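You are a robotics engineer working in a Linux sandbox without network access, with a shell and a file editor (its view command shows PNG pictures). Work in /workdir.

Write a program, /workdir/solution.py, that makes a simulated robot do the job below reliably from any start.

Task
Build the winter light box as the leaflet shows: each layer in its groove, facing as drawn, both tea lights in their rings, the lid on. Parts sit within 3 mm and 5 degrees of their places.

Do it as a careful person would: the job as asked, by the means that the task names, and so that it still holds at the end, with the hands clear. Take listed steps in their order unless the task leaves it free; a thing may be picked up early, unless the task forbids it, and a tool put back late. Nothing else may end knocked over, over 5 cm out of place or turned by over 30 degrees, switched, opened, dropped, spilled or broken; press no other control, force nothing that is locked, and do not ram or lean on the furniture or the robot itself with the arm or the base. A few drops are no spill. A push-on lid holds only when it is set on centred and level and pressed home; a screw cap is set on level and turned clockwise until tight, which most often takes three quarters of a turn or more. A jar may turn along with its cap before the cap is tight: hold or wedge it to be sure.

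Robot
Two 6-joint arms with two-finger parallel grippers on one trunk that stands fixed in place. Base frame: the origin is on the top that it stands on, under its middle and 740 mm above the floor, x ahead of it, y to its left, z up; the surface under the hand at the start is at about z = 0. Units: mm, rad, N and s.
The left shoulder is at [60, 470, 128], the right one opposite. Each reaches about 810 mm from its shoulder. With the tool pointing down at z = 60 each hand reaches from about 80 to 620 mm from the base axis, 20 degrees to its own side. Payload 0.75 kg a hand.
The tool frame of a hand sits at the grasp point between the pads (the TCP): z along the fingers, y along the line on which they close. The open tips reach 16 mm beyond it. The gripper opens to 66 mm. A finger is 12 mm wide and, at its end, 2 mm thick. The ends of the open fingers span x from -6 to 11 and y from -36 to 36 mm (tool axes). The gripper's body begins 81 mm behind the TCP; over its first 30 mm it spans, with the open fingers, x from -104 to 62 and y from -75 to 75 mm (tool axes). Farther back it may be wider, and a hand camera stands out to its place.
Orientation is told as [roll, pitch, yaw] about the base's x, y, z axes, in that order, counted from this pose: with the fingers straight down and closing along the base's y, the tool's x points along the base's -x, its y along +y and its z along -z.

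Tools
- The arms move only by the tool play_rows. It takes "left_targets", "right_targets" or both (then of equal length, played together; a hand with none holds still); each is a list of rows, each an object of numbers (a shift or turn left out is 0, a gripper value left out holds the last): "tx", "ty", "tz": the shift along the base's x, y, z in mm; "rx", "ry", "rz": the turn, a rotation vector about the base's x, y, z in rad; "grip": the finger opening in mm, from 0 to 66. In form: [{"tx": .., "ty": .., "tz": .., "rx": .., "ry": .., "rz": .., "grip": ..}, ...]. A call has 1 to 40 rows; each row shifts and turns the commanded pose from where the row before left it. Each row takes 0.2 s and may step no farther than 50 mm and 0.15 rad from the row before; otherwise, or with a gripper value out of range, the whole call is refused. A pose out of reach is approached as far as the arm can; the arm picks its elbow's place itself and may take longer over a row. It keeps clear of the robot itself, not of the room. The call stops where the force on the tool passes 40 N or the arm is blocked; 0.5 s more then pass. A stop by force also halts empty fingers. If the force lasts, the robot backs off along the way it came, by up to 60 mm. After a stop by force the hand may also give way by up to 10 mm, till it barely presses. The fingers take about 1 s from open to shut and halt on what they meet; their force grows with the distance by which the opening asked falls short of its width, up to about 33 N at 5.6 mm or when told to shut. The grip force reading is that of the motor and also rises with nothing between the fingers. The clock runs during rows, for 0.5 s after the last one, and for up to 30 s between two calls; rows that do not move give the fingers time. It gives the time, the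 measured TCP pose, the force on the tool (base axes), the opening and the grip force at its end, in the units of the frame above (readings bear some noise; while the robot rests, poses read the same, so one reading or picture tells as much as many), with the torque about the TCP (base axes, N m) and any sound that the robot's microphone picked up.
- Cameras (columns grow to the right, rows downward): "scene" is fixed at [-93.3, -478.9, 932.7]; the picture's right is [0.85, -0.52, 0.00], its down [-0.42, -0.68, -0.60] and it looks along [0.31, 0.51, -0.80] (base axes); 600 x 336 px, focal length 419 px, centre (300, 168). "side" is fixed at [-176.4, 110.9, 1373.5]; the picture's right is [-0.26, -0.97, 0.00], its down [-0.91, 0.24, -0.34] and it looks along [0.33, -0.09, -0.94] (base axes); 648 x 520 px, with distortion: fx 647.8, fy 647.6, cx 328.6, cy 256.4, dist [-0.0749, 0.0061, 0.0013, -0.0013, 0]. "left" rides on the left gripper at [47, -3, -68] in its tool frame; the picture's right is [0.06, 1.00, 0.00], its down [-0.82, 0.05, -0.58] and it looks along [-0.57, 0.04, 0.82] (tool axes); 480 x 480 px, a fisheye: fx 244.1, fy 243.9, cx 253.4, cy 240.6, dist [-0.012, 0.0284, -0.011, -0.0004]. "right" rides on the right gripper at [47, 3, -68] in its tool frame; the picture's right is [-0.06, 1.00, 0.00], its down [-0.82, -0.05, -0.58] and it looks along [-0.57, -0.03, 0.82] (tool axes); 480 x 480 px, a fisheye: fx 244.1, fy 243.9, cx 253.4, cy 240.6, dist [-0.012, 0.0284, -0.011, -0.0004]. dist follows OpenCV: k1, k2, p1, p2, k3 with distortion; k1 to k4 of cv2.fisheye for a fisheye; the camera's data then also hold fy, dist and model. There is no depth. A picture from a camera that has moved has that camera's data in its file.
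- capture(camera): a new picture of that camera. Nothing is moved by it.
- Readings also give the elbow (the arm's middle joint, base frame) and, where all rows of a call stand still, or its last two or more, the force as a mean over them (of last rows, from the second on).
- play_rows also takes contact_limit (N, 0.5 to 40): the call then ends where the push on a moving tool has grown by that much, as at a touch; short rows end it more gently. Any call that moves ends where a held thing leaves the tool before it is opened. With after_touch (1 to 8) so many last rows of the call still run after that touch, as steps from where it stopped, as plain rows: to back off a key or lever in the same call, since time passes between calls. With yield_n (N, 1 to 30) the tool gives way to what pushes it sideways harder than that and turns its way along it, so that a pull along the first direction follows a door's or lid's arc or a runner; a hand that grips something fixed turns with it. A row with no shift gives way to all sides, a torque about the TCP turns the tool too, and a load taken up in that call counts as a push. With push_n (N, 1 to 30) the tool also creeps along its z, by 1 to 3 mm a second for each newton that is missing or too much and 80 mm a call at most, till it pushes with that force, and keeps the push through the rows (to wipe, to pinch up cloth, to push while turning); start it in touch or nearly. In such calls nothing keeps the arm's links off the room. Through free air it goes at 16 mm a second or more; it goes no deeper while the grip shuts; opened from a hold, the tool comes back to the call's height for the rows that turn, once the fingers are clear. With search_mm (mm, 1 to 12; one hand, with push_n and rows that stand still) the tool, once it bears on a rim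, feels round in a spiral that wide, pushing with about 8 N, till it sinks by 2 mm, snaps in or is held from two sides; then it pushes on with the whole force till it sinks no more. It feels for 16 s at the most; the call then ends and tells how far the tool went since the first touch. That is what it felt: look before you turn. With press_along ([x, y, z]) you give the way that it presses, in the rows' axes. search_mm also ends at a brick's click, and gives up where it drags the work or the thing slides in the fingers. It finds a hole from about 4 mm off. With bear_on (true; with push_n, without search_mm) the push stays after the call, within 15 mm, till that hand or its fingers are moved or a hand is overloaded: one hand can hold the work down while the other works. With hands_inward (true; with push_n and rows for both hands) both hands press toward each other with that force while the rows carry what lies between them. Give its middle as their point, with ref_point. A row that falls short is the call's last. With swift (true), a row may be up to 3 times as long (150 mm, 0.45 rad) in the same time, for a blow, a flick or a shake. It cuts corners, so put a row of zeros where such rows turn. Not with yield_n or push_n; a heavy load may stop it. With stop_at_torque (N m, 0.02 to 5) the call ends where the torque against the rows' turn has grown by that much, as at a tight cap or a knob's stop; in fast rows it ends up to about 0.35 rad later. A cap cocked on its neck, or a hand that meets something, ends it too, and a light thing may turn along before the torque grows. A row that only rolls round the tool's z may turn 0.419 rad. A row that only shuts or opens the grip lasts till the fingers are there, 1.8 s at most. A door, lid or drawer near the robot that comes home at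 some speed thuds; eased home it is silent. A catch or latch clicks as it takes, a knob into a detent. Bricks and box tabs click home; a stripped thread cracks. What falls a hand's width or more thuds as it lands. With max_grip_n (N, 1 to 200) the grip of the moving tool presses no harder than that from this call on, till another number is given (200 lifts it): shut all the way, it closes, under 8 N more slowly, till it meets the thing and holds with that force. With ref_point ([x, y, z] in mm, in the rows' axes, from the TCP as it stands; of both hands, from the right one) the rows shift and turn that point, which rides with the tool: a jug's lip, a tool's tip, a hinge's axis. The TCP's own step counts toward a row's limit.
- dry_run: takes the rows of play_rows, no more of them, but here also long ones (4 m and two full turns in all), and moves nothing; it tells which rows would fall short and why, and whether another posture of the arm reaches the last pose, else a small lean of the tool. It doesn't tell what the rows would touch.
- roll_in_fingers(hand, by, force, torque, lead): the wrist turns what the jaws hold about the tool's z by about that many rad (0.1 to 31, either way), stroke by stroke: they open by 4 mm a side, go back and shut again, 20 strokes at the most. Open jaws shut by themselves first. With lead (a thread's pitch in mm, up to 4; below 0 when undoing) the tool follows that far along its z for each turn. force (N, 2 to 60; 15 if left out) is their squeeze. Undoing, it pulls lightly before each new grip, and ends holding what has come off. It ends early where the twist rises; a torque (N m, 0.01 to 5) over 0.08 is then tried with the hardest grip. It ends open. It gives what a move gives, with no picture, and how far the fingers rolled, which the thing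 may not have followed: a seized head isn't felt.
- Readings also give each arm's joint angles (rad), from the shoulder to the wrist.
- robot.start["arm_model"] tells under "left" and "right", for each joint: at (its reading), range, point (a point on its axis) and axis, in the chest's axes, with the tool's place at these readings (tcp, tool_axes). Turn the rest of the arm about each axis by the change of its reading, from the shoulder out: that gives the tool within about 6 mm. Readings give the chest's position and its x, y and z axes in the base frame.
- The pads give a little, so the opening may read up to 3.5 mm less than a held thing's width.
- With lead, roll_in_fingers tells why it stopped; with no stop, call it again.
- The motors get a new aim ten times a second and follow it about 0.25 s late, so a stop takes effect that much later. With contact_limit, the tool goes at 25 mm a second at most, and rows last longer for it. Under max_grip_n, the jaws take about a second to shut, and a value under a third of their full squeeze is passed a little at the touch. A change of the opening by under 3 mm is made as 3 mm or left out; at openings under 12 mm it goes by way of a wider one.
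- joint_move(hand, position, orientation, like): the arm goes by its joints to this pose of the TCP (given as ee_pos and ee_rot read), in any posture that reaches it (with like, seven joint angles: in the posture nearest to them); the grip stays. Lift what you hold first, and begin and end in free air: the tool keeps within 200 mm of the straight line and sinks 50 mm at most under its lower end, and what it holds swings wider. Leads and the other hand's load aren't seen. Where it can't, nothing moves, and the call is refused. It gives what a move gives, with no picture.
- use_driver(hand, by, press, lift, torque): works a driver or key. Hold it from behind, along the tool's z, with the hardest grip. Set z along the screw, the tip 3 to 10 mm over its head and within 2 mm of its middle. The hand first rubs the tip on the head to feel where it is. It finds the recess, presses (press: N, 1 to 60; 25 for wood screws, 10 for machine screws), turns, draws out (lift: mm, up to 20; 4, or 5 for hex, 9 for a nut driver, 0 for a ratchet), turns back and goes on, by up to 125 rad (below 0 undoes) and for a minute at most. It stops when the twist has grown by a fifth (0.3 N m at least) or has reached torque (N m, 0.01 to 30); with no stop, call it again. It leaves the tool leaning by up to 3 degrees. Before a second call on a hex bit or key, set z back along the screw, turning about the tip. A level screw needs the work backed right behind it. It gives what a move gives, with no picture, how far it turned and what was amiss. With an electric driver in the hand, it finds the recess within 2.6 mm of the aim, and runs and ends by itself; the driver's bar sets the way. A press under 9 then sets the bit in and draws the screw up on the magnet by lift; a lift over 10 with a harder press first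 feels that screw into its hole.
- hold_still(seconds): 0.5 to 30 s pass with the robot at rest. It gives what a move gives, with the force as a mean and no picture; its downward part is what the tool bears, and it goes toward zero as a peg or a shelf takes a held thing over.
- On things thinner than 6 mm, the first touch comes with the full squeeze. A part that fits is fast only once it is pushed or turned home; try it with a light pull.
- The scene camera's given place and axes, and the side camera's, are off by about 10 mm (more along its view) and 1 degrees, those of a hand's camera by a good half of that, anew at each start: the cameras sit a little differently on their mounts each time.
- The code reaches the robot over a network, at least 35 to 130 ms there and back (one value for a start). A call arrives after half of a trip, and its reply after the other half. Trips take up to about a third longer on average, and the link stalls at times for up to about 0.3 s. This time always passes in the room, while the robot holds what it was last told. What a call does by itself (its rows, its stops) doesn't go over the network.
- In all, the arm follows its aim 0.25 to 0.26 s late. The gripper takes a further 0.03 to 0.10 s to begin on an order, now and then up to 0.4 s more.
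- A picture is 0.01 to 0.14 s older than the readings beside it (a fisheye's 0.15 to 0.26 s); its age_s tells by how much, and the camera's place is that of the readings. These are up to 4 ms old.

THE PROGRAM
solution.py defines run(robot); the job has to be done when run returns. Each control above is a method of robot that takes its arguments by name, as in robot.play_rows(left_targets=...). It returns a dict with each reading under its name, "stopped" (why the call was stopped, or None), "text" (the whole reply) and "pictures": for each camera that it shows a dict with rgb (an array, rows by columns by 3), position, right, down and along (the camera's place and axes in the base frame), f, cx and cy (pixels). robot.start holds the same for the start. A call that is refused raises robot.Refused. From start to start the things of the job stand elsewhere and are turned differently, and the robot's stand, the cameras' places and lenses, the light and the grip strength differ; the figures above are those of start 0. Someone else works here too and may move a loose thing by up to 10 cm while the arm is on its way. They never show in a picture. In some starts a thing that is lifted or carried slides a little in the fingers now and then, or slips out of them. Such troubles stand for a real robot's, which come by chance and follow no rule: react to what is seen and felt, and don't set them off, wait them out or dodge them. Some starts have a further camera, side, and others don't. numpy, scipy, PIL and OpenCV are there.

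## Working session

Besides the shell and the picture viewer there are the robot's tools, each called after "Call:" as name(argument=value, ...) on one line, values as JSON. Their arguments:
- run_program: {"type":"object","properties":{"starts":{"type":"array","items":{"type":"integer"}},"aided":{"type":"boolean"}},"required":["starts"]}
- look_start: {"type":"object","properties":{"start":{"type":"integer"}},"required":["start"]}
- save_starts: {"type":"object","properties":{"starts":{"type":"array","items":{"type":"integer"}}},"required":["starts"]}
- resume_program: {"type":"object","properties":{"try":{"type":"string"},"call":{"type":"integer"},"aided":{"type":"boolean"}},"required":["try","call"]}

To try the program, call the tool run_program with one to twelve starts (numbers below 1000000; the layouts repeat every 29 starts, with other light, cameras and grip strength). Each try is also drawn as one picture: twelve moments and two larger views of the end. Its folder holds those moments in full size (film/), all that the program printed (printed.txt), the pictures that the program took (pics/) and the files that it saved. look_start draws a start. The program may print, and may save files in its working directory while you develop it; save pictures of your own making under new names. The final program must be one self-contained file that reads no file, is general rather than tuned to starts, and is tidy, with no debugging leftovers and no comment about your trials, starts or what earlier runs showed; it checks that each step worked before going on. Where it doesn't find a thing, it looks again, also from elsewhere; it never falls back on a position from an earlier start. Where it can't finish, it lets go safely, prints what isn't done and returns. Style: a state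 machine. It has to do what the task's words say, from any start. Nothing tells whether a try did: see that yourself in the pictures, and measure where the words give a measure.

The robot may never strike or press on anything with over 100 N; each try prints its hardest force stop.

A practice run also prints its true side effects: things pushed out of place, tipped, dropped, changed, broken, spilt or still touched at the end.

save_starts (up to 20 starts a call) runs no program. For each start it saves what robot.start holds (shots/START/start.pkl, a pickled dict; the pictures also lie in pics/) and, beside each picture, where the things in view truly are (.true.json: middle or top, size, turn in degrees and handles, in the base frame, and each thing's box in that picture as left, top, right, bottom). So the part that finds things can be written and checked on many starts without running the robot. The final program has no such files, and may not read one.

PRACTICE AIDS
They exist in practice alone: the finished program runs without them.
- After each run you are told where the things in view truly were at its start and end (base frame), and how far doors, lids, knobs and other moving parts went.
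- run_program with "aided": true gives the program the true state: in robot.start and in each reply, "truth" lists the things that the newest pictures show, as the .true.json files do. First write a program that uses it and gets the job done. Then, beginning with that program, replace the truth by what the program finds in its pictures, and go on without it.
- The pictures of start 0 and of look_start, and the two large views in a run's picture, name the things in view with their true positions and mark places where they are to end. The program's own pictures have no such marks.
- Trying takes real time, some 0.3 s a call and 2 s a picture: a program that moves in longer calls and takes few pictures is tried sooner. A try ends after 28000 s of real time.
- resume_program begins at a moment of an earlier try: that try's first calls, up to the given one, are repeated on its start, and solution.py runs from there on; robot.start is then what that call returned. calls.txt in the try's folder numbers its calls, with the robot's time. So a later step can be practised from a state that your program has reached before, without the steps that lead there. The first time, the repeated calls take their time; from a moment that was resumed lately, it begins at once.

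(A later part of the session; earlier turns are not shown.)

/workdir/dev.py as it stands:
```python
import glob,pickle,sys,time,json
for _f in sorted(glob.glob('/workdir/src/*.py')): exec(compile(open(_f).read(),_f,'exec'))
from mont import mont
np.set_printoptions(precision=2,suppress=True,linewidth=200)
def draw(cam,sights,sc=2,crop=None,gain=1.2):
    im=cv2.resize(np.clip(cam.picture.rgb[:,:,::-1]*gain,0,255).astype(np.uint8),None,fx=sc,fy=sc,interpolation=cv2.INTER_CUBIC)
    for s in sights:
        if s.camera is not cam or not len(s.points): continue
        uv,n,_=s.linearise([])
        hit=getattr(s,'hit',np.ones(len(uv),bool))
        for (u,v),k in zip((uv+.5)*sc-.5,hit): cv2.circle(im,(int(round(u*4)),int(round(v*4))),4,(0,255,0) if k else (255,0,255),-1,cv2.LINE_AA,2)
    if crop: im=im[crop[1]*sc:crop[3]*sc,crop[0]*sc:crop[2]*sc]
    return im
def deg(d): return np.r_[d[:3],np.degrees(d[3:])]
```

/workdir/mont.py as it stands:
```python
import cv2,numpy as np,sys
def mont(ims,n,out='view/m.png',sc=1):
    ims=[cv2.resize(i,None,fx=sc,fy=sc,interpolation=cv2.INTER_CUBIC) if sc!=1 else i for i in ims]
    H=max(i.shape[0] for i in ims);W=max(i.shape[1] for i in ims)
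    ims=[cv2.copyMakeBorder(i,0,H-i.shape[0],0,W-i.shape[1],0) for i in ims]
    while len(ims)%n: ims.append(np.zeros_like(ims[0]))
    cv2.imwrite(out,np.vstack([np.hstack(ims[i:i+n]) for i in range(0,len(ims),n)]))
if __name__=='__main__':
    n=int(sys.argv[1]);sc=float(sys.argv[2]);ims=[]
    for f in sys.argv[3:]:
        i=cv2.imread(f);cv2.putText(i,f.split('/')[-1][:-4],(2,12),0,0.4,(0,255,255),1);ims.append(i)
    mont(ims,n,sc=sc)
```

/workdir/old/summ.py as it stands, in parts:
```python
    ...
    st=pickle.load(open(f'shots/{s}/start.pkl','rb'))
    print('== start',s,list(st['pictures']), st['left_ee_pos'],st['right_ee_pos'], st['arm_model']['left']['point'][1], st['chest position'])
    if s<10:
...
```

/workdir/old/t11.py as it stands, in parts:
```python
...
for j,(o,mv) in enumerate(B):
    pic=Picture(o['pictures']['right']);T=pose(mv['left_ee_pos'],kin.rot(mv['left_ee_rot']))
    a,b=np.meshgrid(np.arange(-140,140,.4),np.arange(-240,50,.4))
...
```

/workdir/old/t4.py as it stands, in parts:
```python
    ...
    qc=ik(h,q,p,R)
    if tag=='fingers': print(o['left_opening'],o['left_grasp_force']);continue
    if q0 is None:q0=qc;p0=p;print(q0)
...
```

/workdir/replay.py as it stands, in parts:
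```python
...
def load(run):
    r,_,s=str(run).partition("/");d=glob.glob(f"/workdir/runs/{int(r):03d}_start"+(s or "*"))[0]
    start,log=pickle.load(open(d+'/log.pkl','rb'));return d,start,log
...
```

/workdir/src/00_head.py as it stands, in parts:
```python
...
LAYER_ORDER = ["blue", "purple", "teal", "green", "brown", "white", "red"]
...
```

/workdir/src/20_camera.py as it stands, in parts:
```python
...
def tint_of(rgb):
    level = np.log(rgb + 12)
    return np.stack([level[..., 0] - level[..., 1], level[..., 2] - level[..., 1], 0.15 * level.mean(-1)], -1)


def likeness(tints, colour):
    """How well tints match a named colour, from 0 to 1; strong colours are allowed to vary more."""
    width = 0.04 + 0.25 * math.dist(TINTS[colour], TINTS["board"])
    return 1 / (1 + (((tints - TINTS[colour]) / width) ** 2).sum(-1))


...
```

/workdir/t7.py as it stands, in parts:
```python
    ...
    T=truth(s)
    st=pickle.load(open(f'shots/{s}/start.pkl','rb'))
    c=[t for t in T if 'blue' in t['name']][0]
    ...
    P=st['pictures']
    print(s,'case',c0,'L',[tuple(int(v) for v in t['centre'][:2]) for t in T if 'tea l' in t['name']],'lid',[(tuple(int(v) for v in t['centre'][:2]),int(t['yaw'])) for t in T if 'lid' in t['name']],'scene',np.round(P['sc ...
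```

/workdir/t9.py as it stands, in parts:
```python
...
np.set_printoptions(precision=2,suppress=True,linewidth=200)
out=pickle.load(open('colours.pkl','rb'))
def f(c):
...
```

View /workdir/view/m.png

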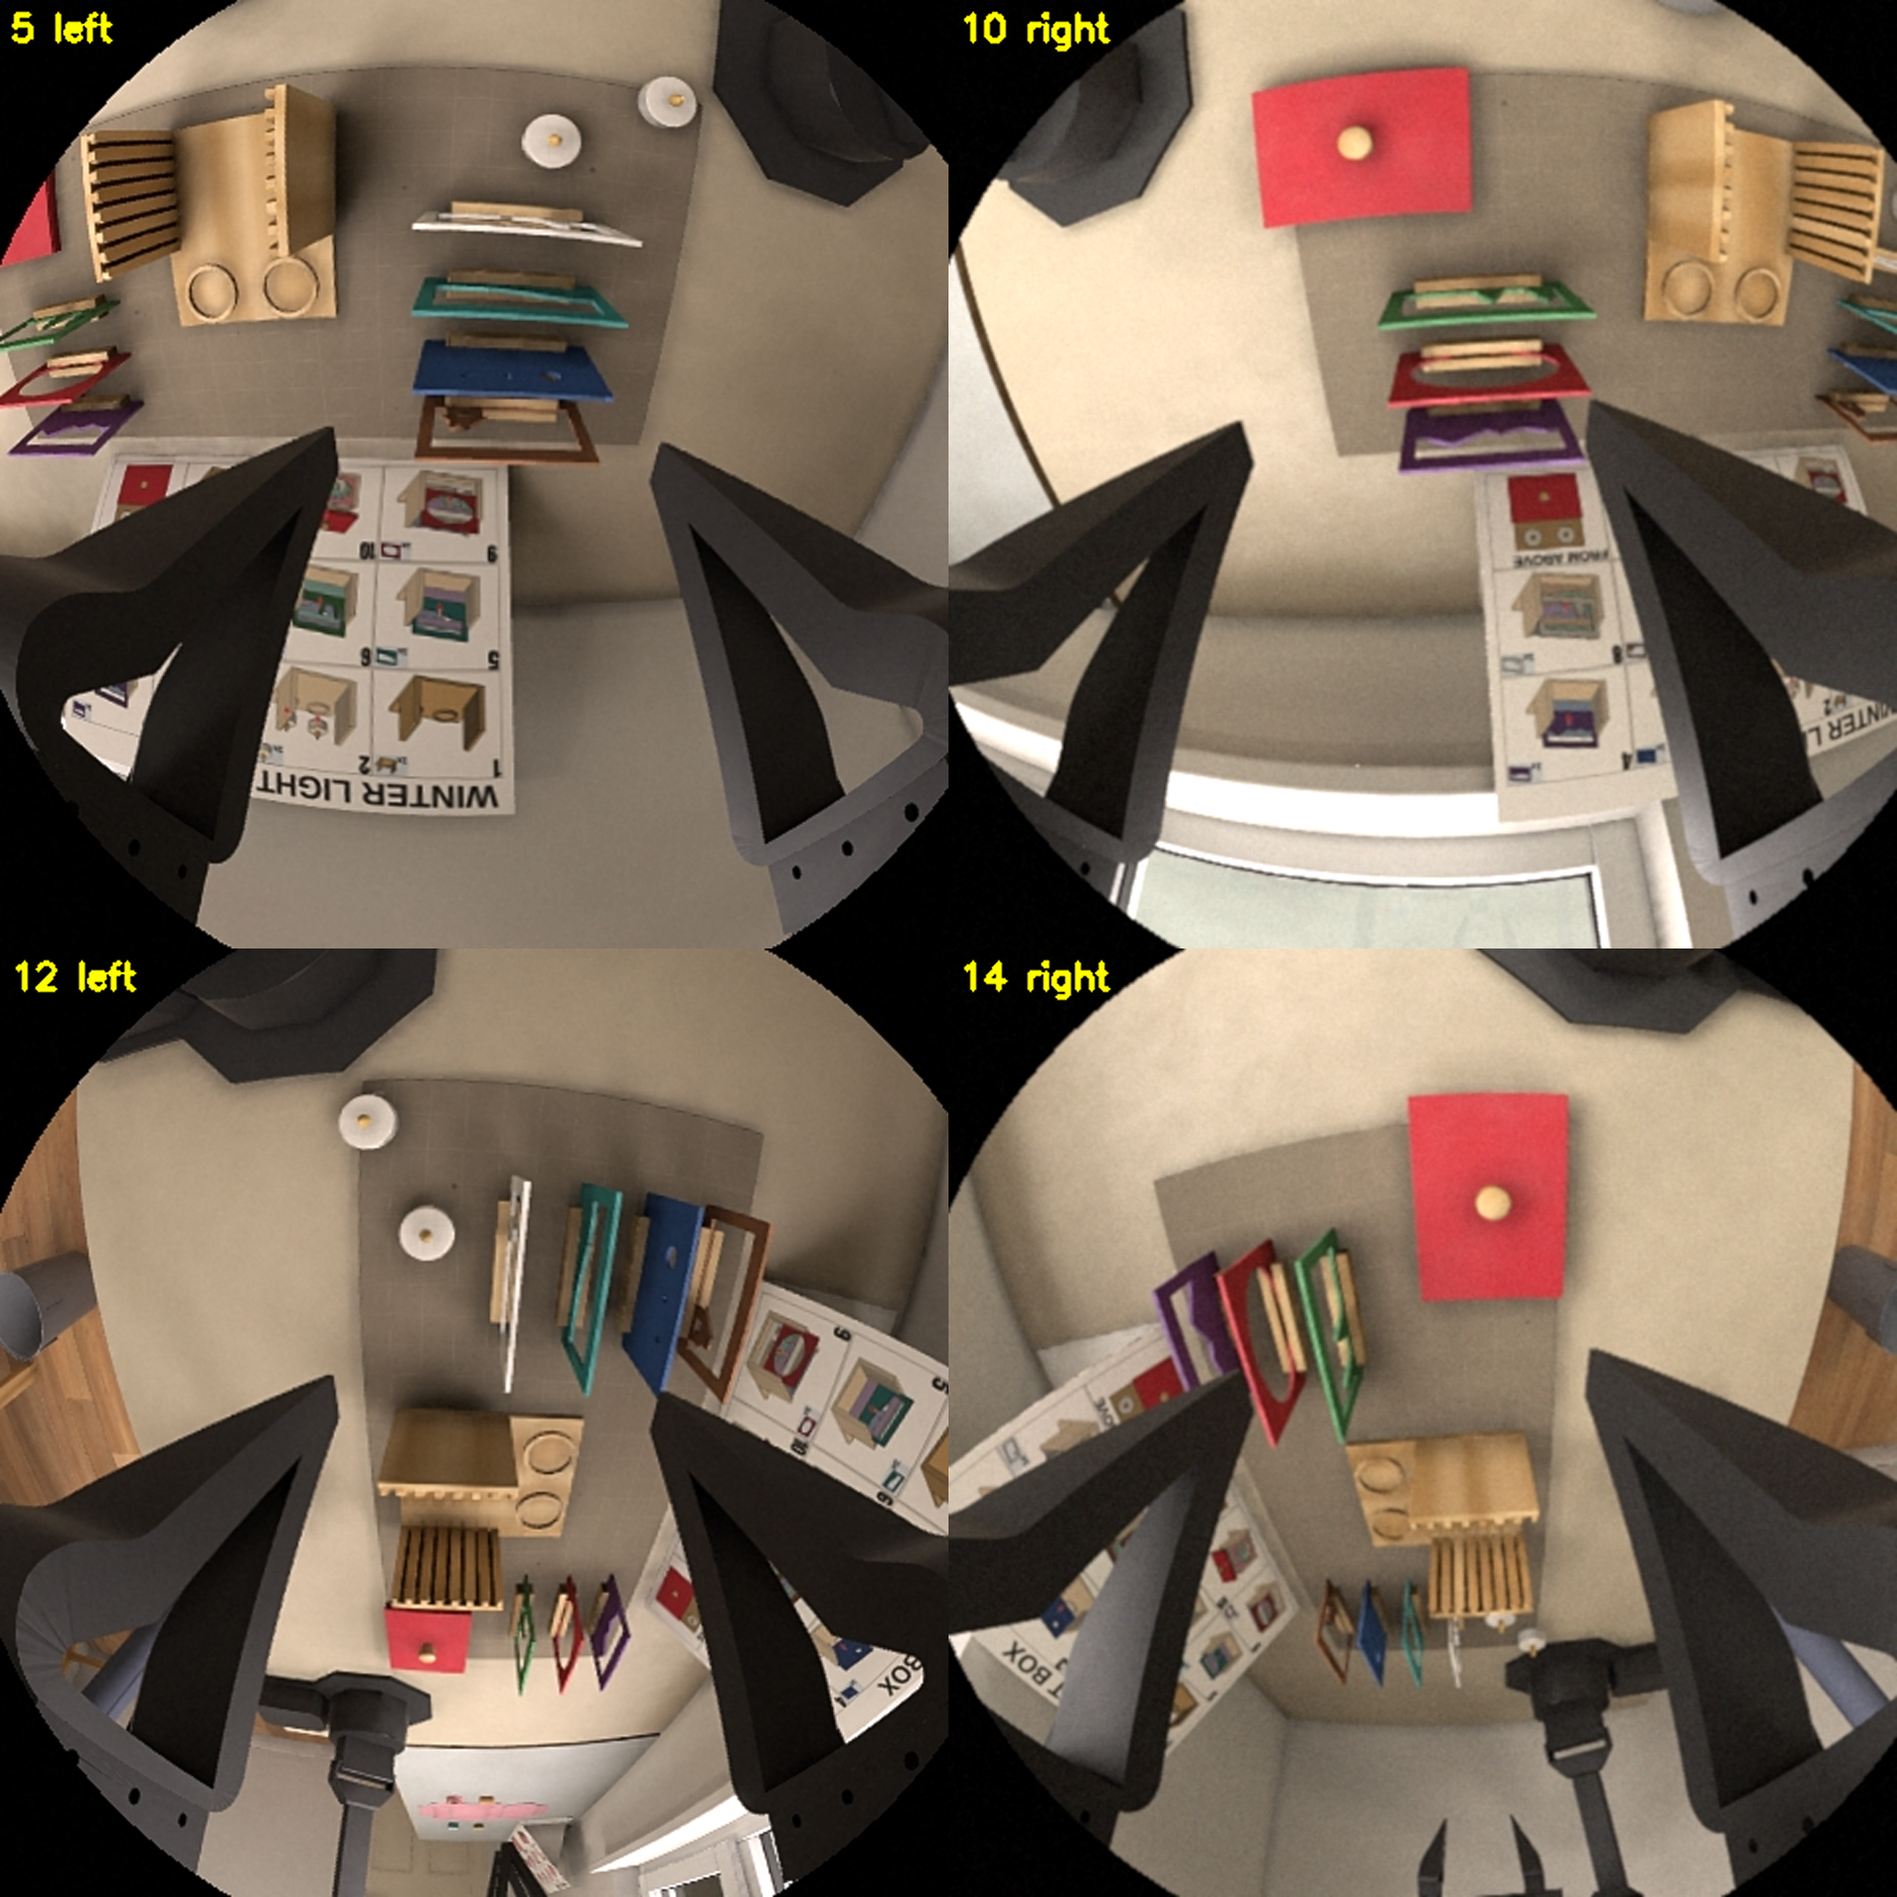

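```bash
cd /workdir && cut -c1-200 runs/009_start0/printed.txt | sed -n 1,110p
```

```text
== survey  call 0 t=0 open [66.0, 66.0]
   look#14 | l d 5.4,2.74 kit 0.89/229 case 0.94/413 part 0.00/0 | r d 4.1,1.20 kit 0.83/168 case 0.91/384 part 0.00/0 | case 0.1 -0.1 -0.0 0.7s
== choose  call 14 t=15.5 open [65.7, 66.0]
== approach first tea light call 14 t=15.5 open [65.7, 66.0]
   look#19 | l d 3.6,0.41 kit 0.92/59 case 0.94/110 part 0.96/99 | case 0.0 -0.4 0.1 dpart [-0.3  0.8  0.5  0.3  0.4  0. ] 0.3s
   look#21 | l d 1.2,0.11 kit 0.94/52 case 0.92/89 part 0.91/120 | case 0.7 -0.5 0.6 dpart [ 0.2 -0.3 -0.7  0.4  0.5  0. ] 0.3s
   plan left cost 5.8 seat [54.  34.  13.4] tool z [-0. -0. -1.] x [-0.27  0.96  0.  ]
== grasp first tea light call 22 t=33.6 open [53.6, 66.0]
   look#25 | l d 0.0,0.08 kit 0.89/56 case 0.85/100 part 0.72/90 | case 0.3 -0.6 0.3 dpart [ 0.7 -0.5 -0.3  0.3 -0.1 -0.1] 0.3s
== carry first tea light call 25 t=37.2 open [35.6, 66.0]
   look#32 | l d 4.5,0.58 kit 0.99/73 case 0.74/163 part 0.82/88 | r d 3.0,0.34 kit 0.65/82 case 0.89/413 part 0.68/68 | case -0.1 -0.2 0.1 dpart [-0.1 -0.1 -0.1 -0.5  0.1 -0. ] 0.7s
== insert first tea light call 32 t=53.3 open [35.6, 66.0]
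   look#35 | l d 3.2,0.30 kit 0.98/66 case 0.68/157 part 0.83/89 | r d 0.8,0.07 kit 0.72/75 case 0.88/385 part 0.65/65 | case -0.1 -0.2 0.1 dpart [-0.1  0.1  0.1  0.2  0.2  0. ] 0.6s
      stage z 7.5 miss [0.67 0.29 1.83] 
   look#38 | l d 0.7,0.10 kit 0.98/66 case 0.73/147 part 0.83/90 | r d 0.5,0.06 kit 0.73/75 case 0.90/373 part 0.68/69 | case -0.1 -0.4 0.1 dpart [ 0.2 -0.1 -0.1 -0.2 -0.3  0. ] 0.7s
      stage z 7.5 miss [-0.67  0.53 -2.51] 
   look#41 | l d 0.4,0.07 kit 1.00/66 case 0.73/154 part 0.88/89 | r d 0.6,0.05 kit 0.71/73 case 0.89/375 part 0.52/69 | case -0.1 -0.4 0.2 dpart [-0.1  0.   0.   0.   0.   0. ] 0.6s
      stage z 7.5 miss [-0.61 -0.89 -0.1 ] 
   look#44 | l d 0.2,0.09 kit 0.97/67 case 0.69/157 part 0.83/89 | r d 0.3,0.06 kit 0.59/74 case 0.89/375 part 0.57/69 | case -0.1 -0.4 0.1 dpart [-0.   0.1  0.1  0.1  0.   0. ] 0.6s
      stage z 7.5 miss [-0.69 -0.52 -0.3 ] 
   look#47 | l d 0.4,0.12 kit 0.97/69 case 0.67/160 part 0.85/89 | r d 0.5,0.06 kit 0.66/73 case 0.90/377 part 0.66/67 | case -0.1 -0.4 0.1 dpart [-0.  -0.  -0.1  0.   0.1 -0. ] 0.6s
      stage z 7.5 miss [-0.07  0.55  0.36] 
   look#50 | l d 0.6,0.08 kit 0.94/65 case 0.64/158 part 0.83/90 | r d 0.3,0.05 kit 0.66/73 case 0.91/383 part 0.67/72 | case -0.1 -0.5 0.1 dpart [-0.  -0.   0.  -0.   0.2  0. ] 0.6s
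      stage z 7.5 miss [0.55 0.35 0.67] 
   look#53 | l d 0.6,0.13 kit 0.95/64 case 0.69/153 part 0.84/89 | r d 0.1,0.06 kit 0.63/73 case 0.91/379 part 0.54/68 | case -0.1 -0.5 0.1 dpart [ 0.1 -0.  -0.1 -0.1 -0.1  0. ] 0.6s
      stage z 7.5 miss [ 1.13 -0.82 -0.91] 
   look#56 | l d 0.9,0.25 kit 1.00/65 case 0.69/160 part 0.86/91 | r d 0.3,0.04 kit 0.63/73 case 0.91/372 part 0.65/71 | case -0.2 -0.5 0.1 dpart [-0.   0.1  0.2  0.2  0.   0. ] 0.6s
      stage z 7.5 miss [ 0.35 -0.24  0.17] OK
   look#59 | l d 1.0,0.17 kit 0.99/67 case 0.68/153 part 0.86/90 | r d 0.2,0.07 kit 0.64/73 case 0.88/372 part 0.54/69 | case -0.2 -0.5 0.2 dpart [ 0.3 -0.3 -0.4 -0.3 -0.4 -0. ] 0.6s
      stage z 1.0 miss [ 0.22 -0.63  1.26] OK
== release first tea light call 59 t=73.3 open [35.6, 66.0]
== check first tea light call 63 t=80.9 open [65.7, 66.0]
   look#65 | l d 0.8,0.11 kit 0.98/106 case 0.82/247 part 0.94/104 | r d 0.8,0.14 kit 0.63/91 case 0.88/408 part 0.87/70 | case -0.1 -0.5 0.1 dpart [-0.   0.   0.6 -0.1 -0.3  0. ] 0.6s
first tea light sits: True [-0.02  0.01  0.56 -0.13 -0.3   0.  ]
== choose first tea light call 65 t=80.9 open [65.7, 66.0]
== approach second tea light call 65 t=80.9 open [65.7, 66.0]
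   look#72 | l d 1.4,0.23 kit 0.95/62 case 0.31/29 part 0.97/89 | case 0.3 -0.6 0.4 dpart [ 0.   0.4 -0.3  0.4  0.6 -0. ] 0.2s
   look#74 | l d 0.7,0.21 kit 0.94/49 case 0.04/3 part 0.97/113 | case 0.7 -0.7 0.3 dpart [ 0.  -0.1  0.5  0.8 -0.2 -0. ] 0.2s
   plan left cost 7.9 seat [ 54.  -34.   13.4] tool z [-0.21 -0.   -0.98] x [-0.98 -0.    0.21]
== grasp second tea light call 78 t=107.9 open [53.6, 66.0]
   look#81 | l d 0.4,0.08 kit 0.92/59 case 0.18/33 part 0.87/92 | case 0.5 -0.4 0.4 dpart [-0.  -1.1 -0.3 -0.   0.   0. ] 0.2s
== carry second tea light call 81 t=111.5 open [35.6, 66.0]
   look#89 | l d 2.8,0.20 kit 0.96/50 case 0.92/203 part 0.89/90 | r d 3.1,0.52 kit 0.77/115 case 0.69/295 part 0.58/64 | case -0.1 0.2 -0.0 dpart [ 0.   0.1  0.  -0.5 -0.7 -0.2] 0.6s
== insert second tea light call 89 t=132.3 open [35.6, 66.0]
   look#92 | l d 2.4,0.26 kit 0.97/37 case 0.90/153 part 0.91/90 | r d 0.7,0.10 kit 0.76/114 case 0.67/240 part 0.65/62 | case -0.2 0.4 0.0 dpart [ 0.1 -0.   0.2 -0.1  0.1 -0. ] 0.6s
      stage z 7.5 miss [-0.04 -0.24 -1.22] 
   look#95 | l d 0.2,0.04 kit 1.00/37 case 0.92/154 part 0.92/89 | r d 0.4,0.05 kit 0.77/111 case 0.75/238 part 0.66/64 | case -0.1 0.4 0.0 dpart [ 0.  -0.   0.1 -0.  -0.1  0. ] 0.6s
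      stage z 7.5 miss [-0.34 -0.12 -0.29] OK
   look#98 | l d 0.2,0.10 kit 0.89/35 case 0.90/144 part 0.89/90 | r d 0.4,0.07 kit 0.81/104 case 0.68/224 part 0.54/59 | case -0.1 0.3 0.0 dpart [-0.1 -0.1 -0.2 -0.2  0.3 -0. ] 0.6s
      stage z 1.0 miss [-0.45 -0.09  0.49] OK
== release second tea light call 98 t=139.9 open [35.6, 66.0]
== check second tea light call 102 t=147.6 open [66.0, 66.0]
   look#104 | l d 0.2,0.12 kit 0.93/68 case 0.88/314 part 0.97/94 | r d 1.0,0.13 kit 0.74/108 case 0.62/304 part 0.76/58 | case -0.1 0.1 -0.0 dpart [-0.6 -0.1  0.8 -0.   0.4  0. ] 0.6s
second tea light sits: True [-0.57 -0.08  0.84 -0.04  0.43  0.  ]
== choose second tea light call 104 t=147.6 open [66.0, 66.0]
== approach blue layer call 104 t=147.6 open [66.0, 66.0]
   look#108 | l d 1.9,0.15 kit 0.96/177 case 0.81/52 part 0.65/130 | case -0.1 -0.7 0.1 dpart [-1.3 -1.1 -0.4  0.4 -2.   0.1] 0.3s
   look#110 | l d 0.3,0.04 kit 0.95/166 case 0.87/38 part 0.53/159 | case 0.0 -0.7 -0.1 dpart [-0.2 -1.2  0.   1.3  0.8  1.1] 0.3s
   plan left cost 5.4 seat [ 7.   0.  59.4] tool z [-0.   -0.47 -0.88] x [ 0.    0.88 -0.47]
== grasp blue layer call 114 t=170.4 open [31.9, 66.0]
   look#117 | l d 1.5,0.17 kit 0.96/146 case 0.86/289 part 0.91/134 | case -0.3 -0.3 -0.1 dpart [ 0.9  2.  -0.1 -1.8 -0.1 -0. ] 0.3s
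== carry blue layer call 117 t=175.7 open [1.9, 66.0]
   look#124 | l d 3.1,0.08 kit 0.96/93 case 0.90/409 part 0.91/133 | r d 4.8,0.61 kit 0.97/141 case 0.85/306 part 0.93/142 | case 0.0 0.0 -0.0 dpart [ 0.1 -0.1 -0.6  0.2 -0.   0. ] 0.6s
== insert blue layer call 124 t=192.4 open [1.9, 66.0]
   look#127 | l d 2.2,0.12 kit 0.96/93 case 0.93/408 part 0.92/133 | r d 0.5,0.07 kit 0.94/140 case 0.80/290 part 0.88/150 | case -0.0 0.2 -0.0 dpart [-0.   0.1  0.1 -0.  -0.  -0. ] 0.7s
      stage z 100.9 miss [-0.94 -2.3   2.31] [-1.98 -2.29  3.59] [-1.23 -1.63  2.95] 
   look#130 | l d 0.4,0.04 kit 0.98/94 case 0.91/418 part 0.92/132 | r d 0.4,0.07 kit 0.94/141 case 0.81/279 part 0.94/149 | case -0.1 0.4 -0.0 dpart [-0.   0.  -0.1  0.1  0.  -0. ] 0.6s
      stage z 100.9 miss [1.95 0.36 0.31] [2.06 0.36 0.26] [1.66 0.33 0.28] 
   look#133 | l d 0.6,0.10 kit 0.98/94 case 0.90/410 part 0.91/133 | r d 0.3,0.07 kit 0.96/142 case 0.82/283 part 0.92/143 | case -0.1 0.3 -0.0 dpart [ 0.  -0.1  0.1 -0.1  0.   0. ] 0.7s
      stage z 100.9 miss [-0.8   1.81 -1.27] [-0.82  1.81 -2.09] [-0.54  1.38 -1.69] 
   look#136 | l d 0.5,0.13 kit 0.98/94 case 0.92/407 part 0.90/134 | r d 0.4,0.03 kit 0.96/142 case 0.82/284 part 0.95/150 | case -0.1 0.4 -0.0 dpart [ 0.  0.  0.  0. -0. -0.] 0.6s
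      stage z 100.9 miss [-0.03 -1.03  0.11] [-0.49 -1.03  0.47] [-0.21 -0.84  0.29] OK
   look#139 | l d 0.5,0.09 kit 0.98/91 case 0.91/411 part 0.90/131 | r d 0.2,0.06 kit 0.95/138 case 0.84/267 part 0.94/144 | case -0.0 0.2 -0.0 dpart [ 0.1  0.1 -0.1  0.1 -0.1  0. ] 0.6s
      stage z 92.4 miss [-0.18 -0.87 -0.42] [-0.77 -0.87 -0.  ] [-0.58 -0.65 -0.21] OK
   look#142 | l d 0.4,0.11 kit 0.97/86 case 0.90/414 part 0.90/126 | r d 0.4,0.02 kit 0.95/134 case 0.82/252 part 0.90/136 | case -0.1 0.4 -0.0 dpart [-0.  -0.  -0.1  0.   0.1  0. ] 0.6s
      stage z 82.9 miss [-0.42 -0.25  0.7 ] [-0.46 -0.25  0.67] [-0.31 -0.27  0.69] OK
   look#145 | l d 0.8,0.12 kit 0.99/75 case 0.92/401 part 0.93/114 | r d 0.3,0.07 kit 0.95/134 case 0.78/228 part 0.91/123 | case -0.0 0.5 0.0 dpart [-0.1 -0.1  0.1 -0.1  0.1 -0.1] 0.6s
      stage z 63.6 miss [ 0.28 -0.1  -0.57] [ 0.51 -0.1  -0.21] [ 0.43  0.09 -0.39] OK
   look#148 | l d 0.7,0.09 kit 0.98/61 case 0.92/367 part 0.95/93 | r d 0.4,0.08 kit 0.97/134 case 0.78/236 part 0.87/101 | case -0.3 0.1 0.1 dpart [ 0.2  0.2  0.3 -0.  -0.2  0.1] 0.6s
      stage z 33.6 miss [-0.44 -0.71  0.55] [-0.35 -0.71  1.03] [-0.37 -0.46  0.79] OK
   look#151 | l d 0.3,0.09 kit 0.98/46 case 0.90/325 part 0.89/54 | r d 0.4,0.04 kit 0.95/135 case 0.73/285 part 0.83/81 | case -0.9 -0.3 0.2 dpart [ 0.1 -0.1  0.1  0.   0.   0.1] 0.5s
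      stage z 7.6 miss [0.44 0.2  0.64] [0.46 0.2  0.28] [0.56 0.01 0.46] OK
   look#154 | l d 0.1,0.04 kit 0.98/41 case 0.87/301 part 0.86/42 | r d 0.2,0.04 kit 0.94/145 case 0.72/296 part 0.88/76 | case -0.9 -0.4 0.1 dpart [-0.1  0.5  0.4  0.2 -0.1 -0.1] 0.5s
      stage z 1.1 miss [0.2  1.16 0.51] [0.68 1.17 0.01] [0.45 0.9  0.26] OK
== release blue layer call 154 t=221.0 open [1.9, 66.0]
== check blue layer call 158 t=229.0 open [66.0, 66.0]
   look#160 | l d 0.3,0.03 kit 0.99/78 case 0.93/400 part 0.88/75 | r d 0.6,0.04 kit 0.94/142 case 0.85/297 part 0.93/76 | case -0.8 -0.4 0.2 dpart [ 0.4  0.5  1.1 -0.   0.   0.2] 0.5s
blue layer sits: True [ 0.35  0.55  1.1  -0.02  0.    0.2 ]
== choose blue layer call 160 t=229.0 open [66.0, 66.0]
== approach purple layer call 160 t=229.0 open [66.0, 66.0]
   look#165 | r d 1.0,0.15 kit 0.88/137 case 0.81/100 part 0.61/150 | case -0.4 -0.6 0.2 dpart [-1.7  2.3  0.3 -1.5 -1.5 -1.3] 0.3s
   look#167 | r d 0.5,0.06 kit 0.80/115 case 0.83/42 part 0.47/150 | case -0.5 -0.9 0.5 dpart [-0.3  0.1 -0.1 -0.5 -0.1 -0.1] 0.3s
   plan right cost 12.6 seat [-6.   0.  59.4] tool z [-0.01  0.59 -0.81] x [ 0.01 -0.81 -0.59]
== grasp purple layer call 168 t=246.2 open [66.0, 31.9]
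   look#171 | r d 1.4,0.12 kit 0.83/123 case 0.86/272 part 0.71/123 | case -0.2 -1.0 0.2 dpart [-1.6 -0.6  0.2  4.2 -0.2 -0.4] 0.4s
== carry purple layer call 171 t=251.3 open [66.0, 1.9]
   look#178 | r d 1.7,0.38 kit 0.95/109 case 0.86/329 part 0.88/130 | l d 1.4,0.21 kit 1.00/39 case 1.00/304 part 0.90/148 | case -0.7 -0.6 0.1 dpart [ 1.2 -1.5 -1.6 -2.   0.8  1.2] 0.6s
== insert purple layer call 178 t=265.3 open [66.0, 1.9]
   look#181 | r d 2.1,0.25 kit 0.96/117 case 0.87/312 part 0.92/133 | l d 0.8,0.07 kit 1.00/39 case 0.99/307 part 0.93/150 | case -0.9 -0.4 0.2 dpart [ 0.1  0.  -0.  -0.   0.  -0.1] 0.6s
      stage z 112.9 miss [0.39 1.64 1.63] [0.98 1.64 1.27] [0.5  1.45 1.45] OK
   look#184 | r d 0.6,0.06 kit 0.94/106 case 0.86/336 part 0.89/129 | l d 0.4,0.07 kit 1.00/39 case 0.99/292 part 0.90/146 | case -0.8 -0.5 0.2 dpart [-0.  -0.1 -0.  -0.  -0.   0. ] 0.6s
      stage z 100.9 miss [-0.26  0.12  1.19] [-0.68  0.12  1.04] [-0.31  0.05  1.11] OK
   look#187 | r d 0.4,0.13 kit 0.93/107 case 0.88/351 part 0.90/128 | l d 0.2,0.09 kit 1.00/41 case 0.99/286 part 0.89/141 | case -0.8 -0.5 0.1 dpart [-0.  -0.1 -0.3 -0.1  0.1 -0. ] 0.6s
      stage z 92.4 miss [ 0.08  0.13 -0.95] [-0.35  0.13 -0.71] [-0.1   0.25 -0.83] OK
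   look#190 | r d 0.5,0.09 kit 0.95/104 case 0.91/346 part 0.92/120 | l d 0.4,0.06 kit 1.00/41 case 1.00/284 part 0.86/136 | case -0.9 -0.6 0.1 dpart [-0.   0.   0.1  0.  -0.   0. ] 0.6s
      stage z 82.9 miss [0.68 0.22 0.53] [0.45 0.22 0.28] [0.37 0.08 0.4 ] OK
   look#193 | r d 0.4,0.08 kit 0.94/100 case 0.90/357 part 0.90/106 | l d 0.3,0.08 kit 1.00/40 case 0.99/283 part 0.90/117 | case -0.8 -1.1 0.1 dpart [ 0.3 -0.4 -0.5 -0.5  0.  -0.4] 0.6s
      stage z 63.6 miss [ 0.27 -0.2  -1.96] [ 0.32 -0.2  -1.33] [ 0.31  0.12 -1.65] OK
   look#196 | r d 0.5,0.08 kit 0.91/70 case 0.85/317 part 0.73/73 | l d 0.3,0.05 kit 1.00/40 case 1.00/276 part 0.80/93 | case -1.4 0.3 0.3 dpart [-1.6  1.2  0.9  0.2 -1.8 -0.2] 0.6s
      stage z 33.6 miss [0.81 1.02 1.24] [-0.53  1.02  0.7 ] [-1.82  0.75  0.94] 
```

```bash
cd /workdir && python - <<'E'
import pickle,numpy as np,glob
np.set_printoptions(precision=2,suppress=True,linewidth=200)
P=[]
for s in range(40):
    st=pickle.load(open(f'shots/{s}/start.pkl','rb'))
    P.append(np.r_[st['left_ee_pos'],st['left_ee_rot'],st['right_ee_pos'],st['right_ee_rot'],st['left_opening'],st['right_opening'],st['chest position']])
P=np.array(P);print(P.min(0));print(P.max(0))
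from dev import *
C=pickle.load(open('colours.pkl','rb'))
names=LAYER_ORDER+['board','wood']
for c in LAYER_ORDER:
    L=np.array([[likeness(np.median(tint_of(o[4][c]),0),n) for n in names] for o in C if len(o[4][c])>=10])
    L2=np.array([[likeness(tint_of(o[4][c]),n).mean() for n in names] for o in C if len(o[4][c])>=10])
    print(c,len(L),'argmax ok',(L[:,:7].argmax(1)==names.index(c)).mean(),(L2[:,:7].argmax(1)==names.index(c)).mean(),'own min/med',np.percentile(L2[:,names.index(c)],[0,5,50]),'mean',L2.mean(0))
E
cat kin.py | head -30; grep -h '>>' runs/0*/printed.txt | cut -c1-220 | sed 's/>> [0-9]* //' | sort | uniq -c | sort -rn | head
```

```text
[ 267.2   103.5   237.8     0.      0.01   -0.01  278.2  -470.8   201.9    -0.02    0.01   -0.01   65.9    65.9    -0.2    -0.3   127.8 ]
[389.   451.7  361.9    0.02   0.02   0.   395.    -6.9  280.1    0.     0.02   0.01  66.1   66.1    0.2    0.2  128.2 ]
blue 81 argmax ok 1.0 1.0 own min/med [0.38 0.41 0.78] mean [0.74 0.15 0.16 0.06 0.02 0.07 0.06 0.01 0.02]
purple 83 argmax ok 1.0 1.0 own min/med [0.28 0.44 0.79] mean [0.15 0.75 0.06 0.04 0.04 0.07 0.11 0.01 0.03]
teal 85 argmax ok 0.9882352941176471 1.0 own min/med [0.34 0.44 0.78] mean [0.16 0.05 0.74 0.21 0.02 0.05 0.04 0.01 0.03]
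green 90 argmax ok 1.0 1.0 own min/med [0.26 0.38 0.79] mean [0.08 0.05 0.24 0.73 0.04 0.06 0.04 0.02 0.06]
brown 74 argmax ok 1.0 1.0 own min/med [0.38 0.56 0.75] mean [0.06 0.09 0.06 0.07 0.74 0.08 0.11 0.08 0.29]
white 78 argmax ok 1.0 1.0 own min/med [0.64 0.69 0.83] mean [0.15 0.15 0.13 0.12 0.08 0.82 0.08 0.09 0.08]
red 89 argmax ok 0.9662921348314607 0.9775280898876404 own min/med [0.09 0.2  0.48] mean [0.04 0.09 0.03 0.02 0.06 0.02 0.45 0.01 0.04]
import math, pickle
import numpy as np
from scipy.spatial.transform import Rotation as Ro
np.set_printoptions(precision=2,suppress=True,linewidth=200)
R0=np.diag([-1.,1,-1])
def rot(rpy): return Ro.from_euler('xyz',rpy).as_matrix()@R0
def E(yaw,tilt=0,roll=0):
    return Ro.from_euler('z',yaw,degrees=True).as_matrix()@Ro.from_euler('y',-tilt,degrees=True).as_matrix()@Ro.from_euler('x',roll,degrees=True).as_matrix()@R0
JI=[0,1,3,4,5,6]
def fk(h,q):
    s=1 if h=='left' else -1
    axes=np.array([[0,0,-s],[0,1,0],[0,1,0],[0,0,-s],[0,1,0],[0,0,-s]],float)
    offs=np.array([[60,470*s,128],[0,0,0],[59.55,0,300],[0,0,200],[0,0,100],[0,0,100]],float)
    R=np.eye(3);p=np.zeros(3);ax=[];pt=[]
    for w,o,a in zip(axes,offs,q):
        p=p+R@o;ax.append(R@w);pt.append(p);R=R@Ro.from_rotvec(w*a).as_matrix()
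    p=p+R@[0,0,99.7];ax=np.array(ax)
    return p,R,np.vstack([np.cross(ax,p-np.array(pt)).T,ax.T])
def ik(h,q,p,R):
    for i in range(30):
        a,b,Jm=fk(h,q);d=np.linalg.solve(Jm,np.r_[p-a,Ro.from_matrix(R@b.T).as_rotvec()])
        q=q+d/max(1,abs(d).max()/0.3)
        if abs(d).max()<1e-7:break
    return q
LOG=[]
class Arm:
    def __init__(s,robot,h):
        s.r=robot;s.h=h;s.last=robot.start
        s.p=np.array(robot.start[h+'_ee_pos']);s.R=rot(robot.start[h+'_ee_rot']);s.tag=''
    def q(s): return np.array(s.last[s.h+'_joint angles'])[JI]
      1       stops so far: 1, the hardest at 40 N
      1       stopped in row 10 (left hand): the force on the tool passed its limit at 40 N (the readings are from after the stop); the commanded pose is now the measured one
```

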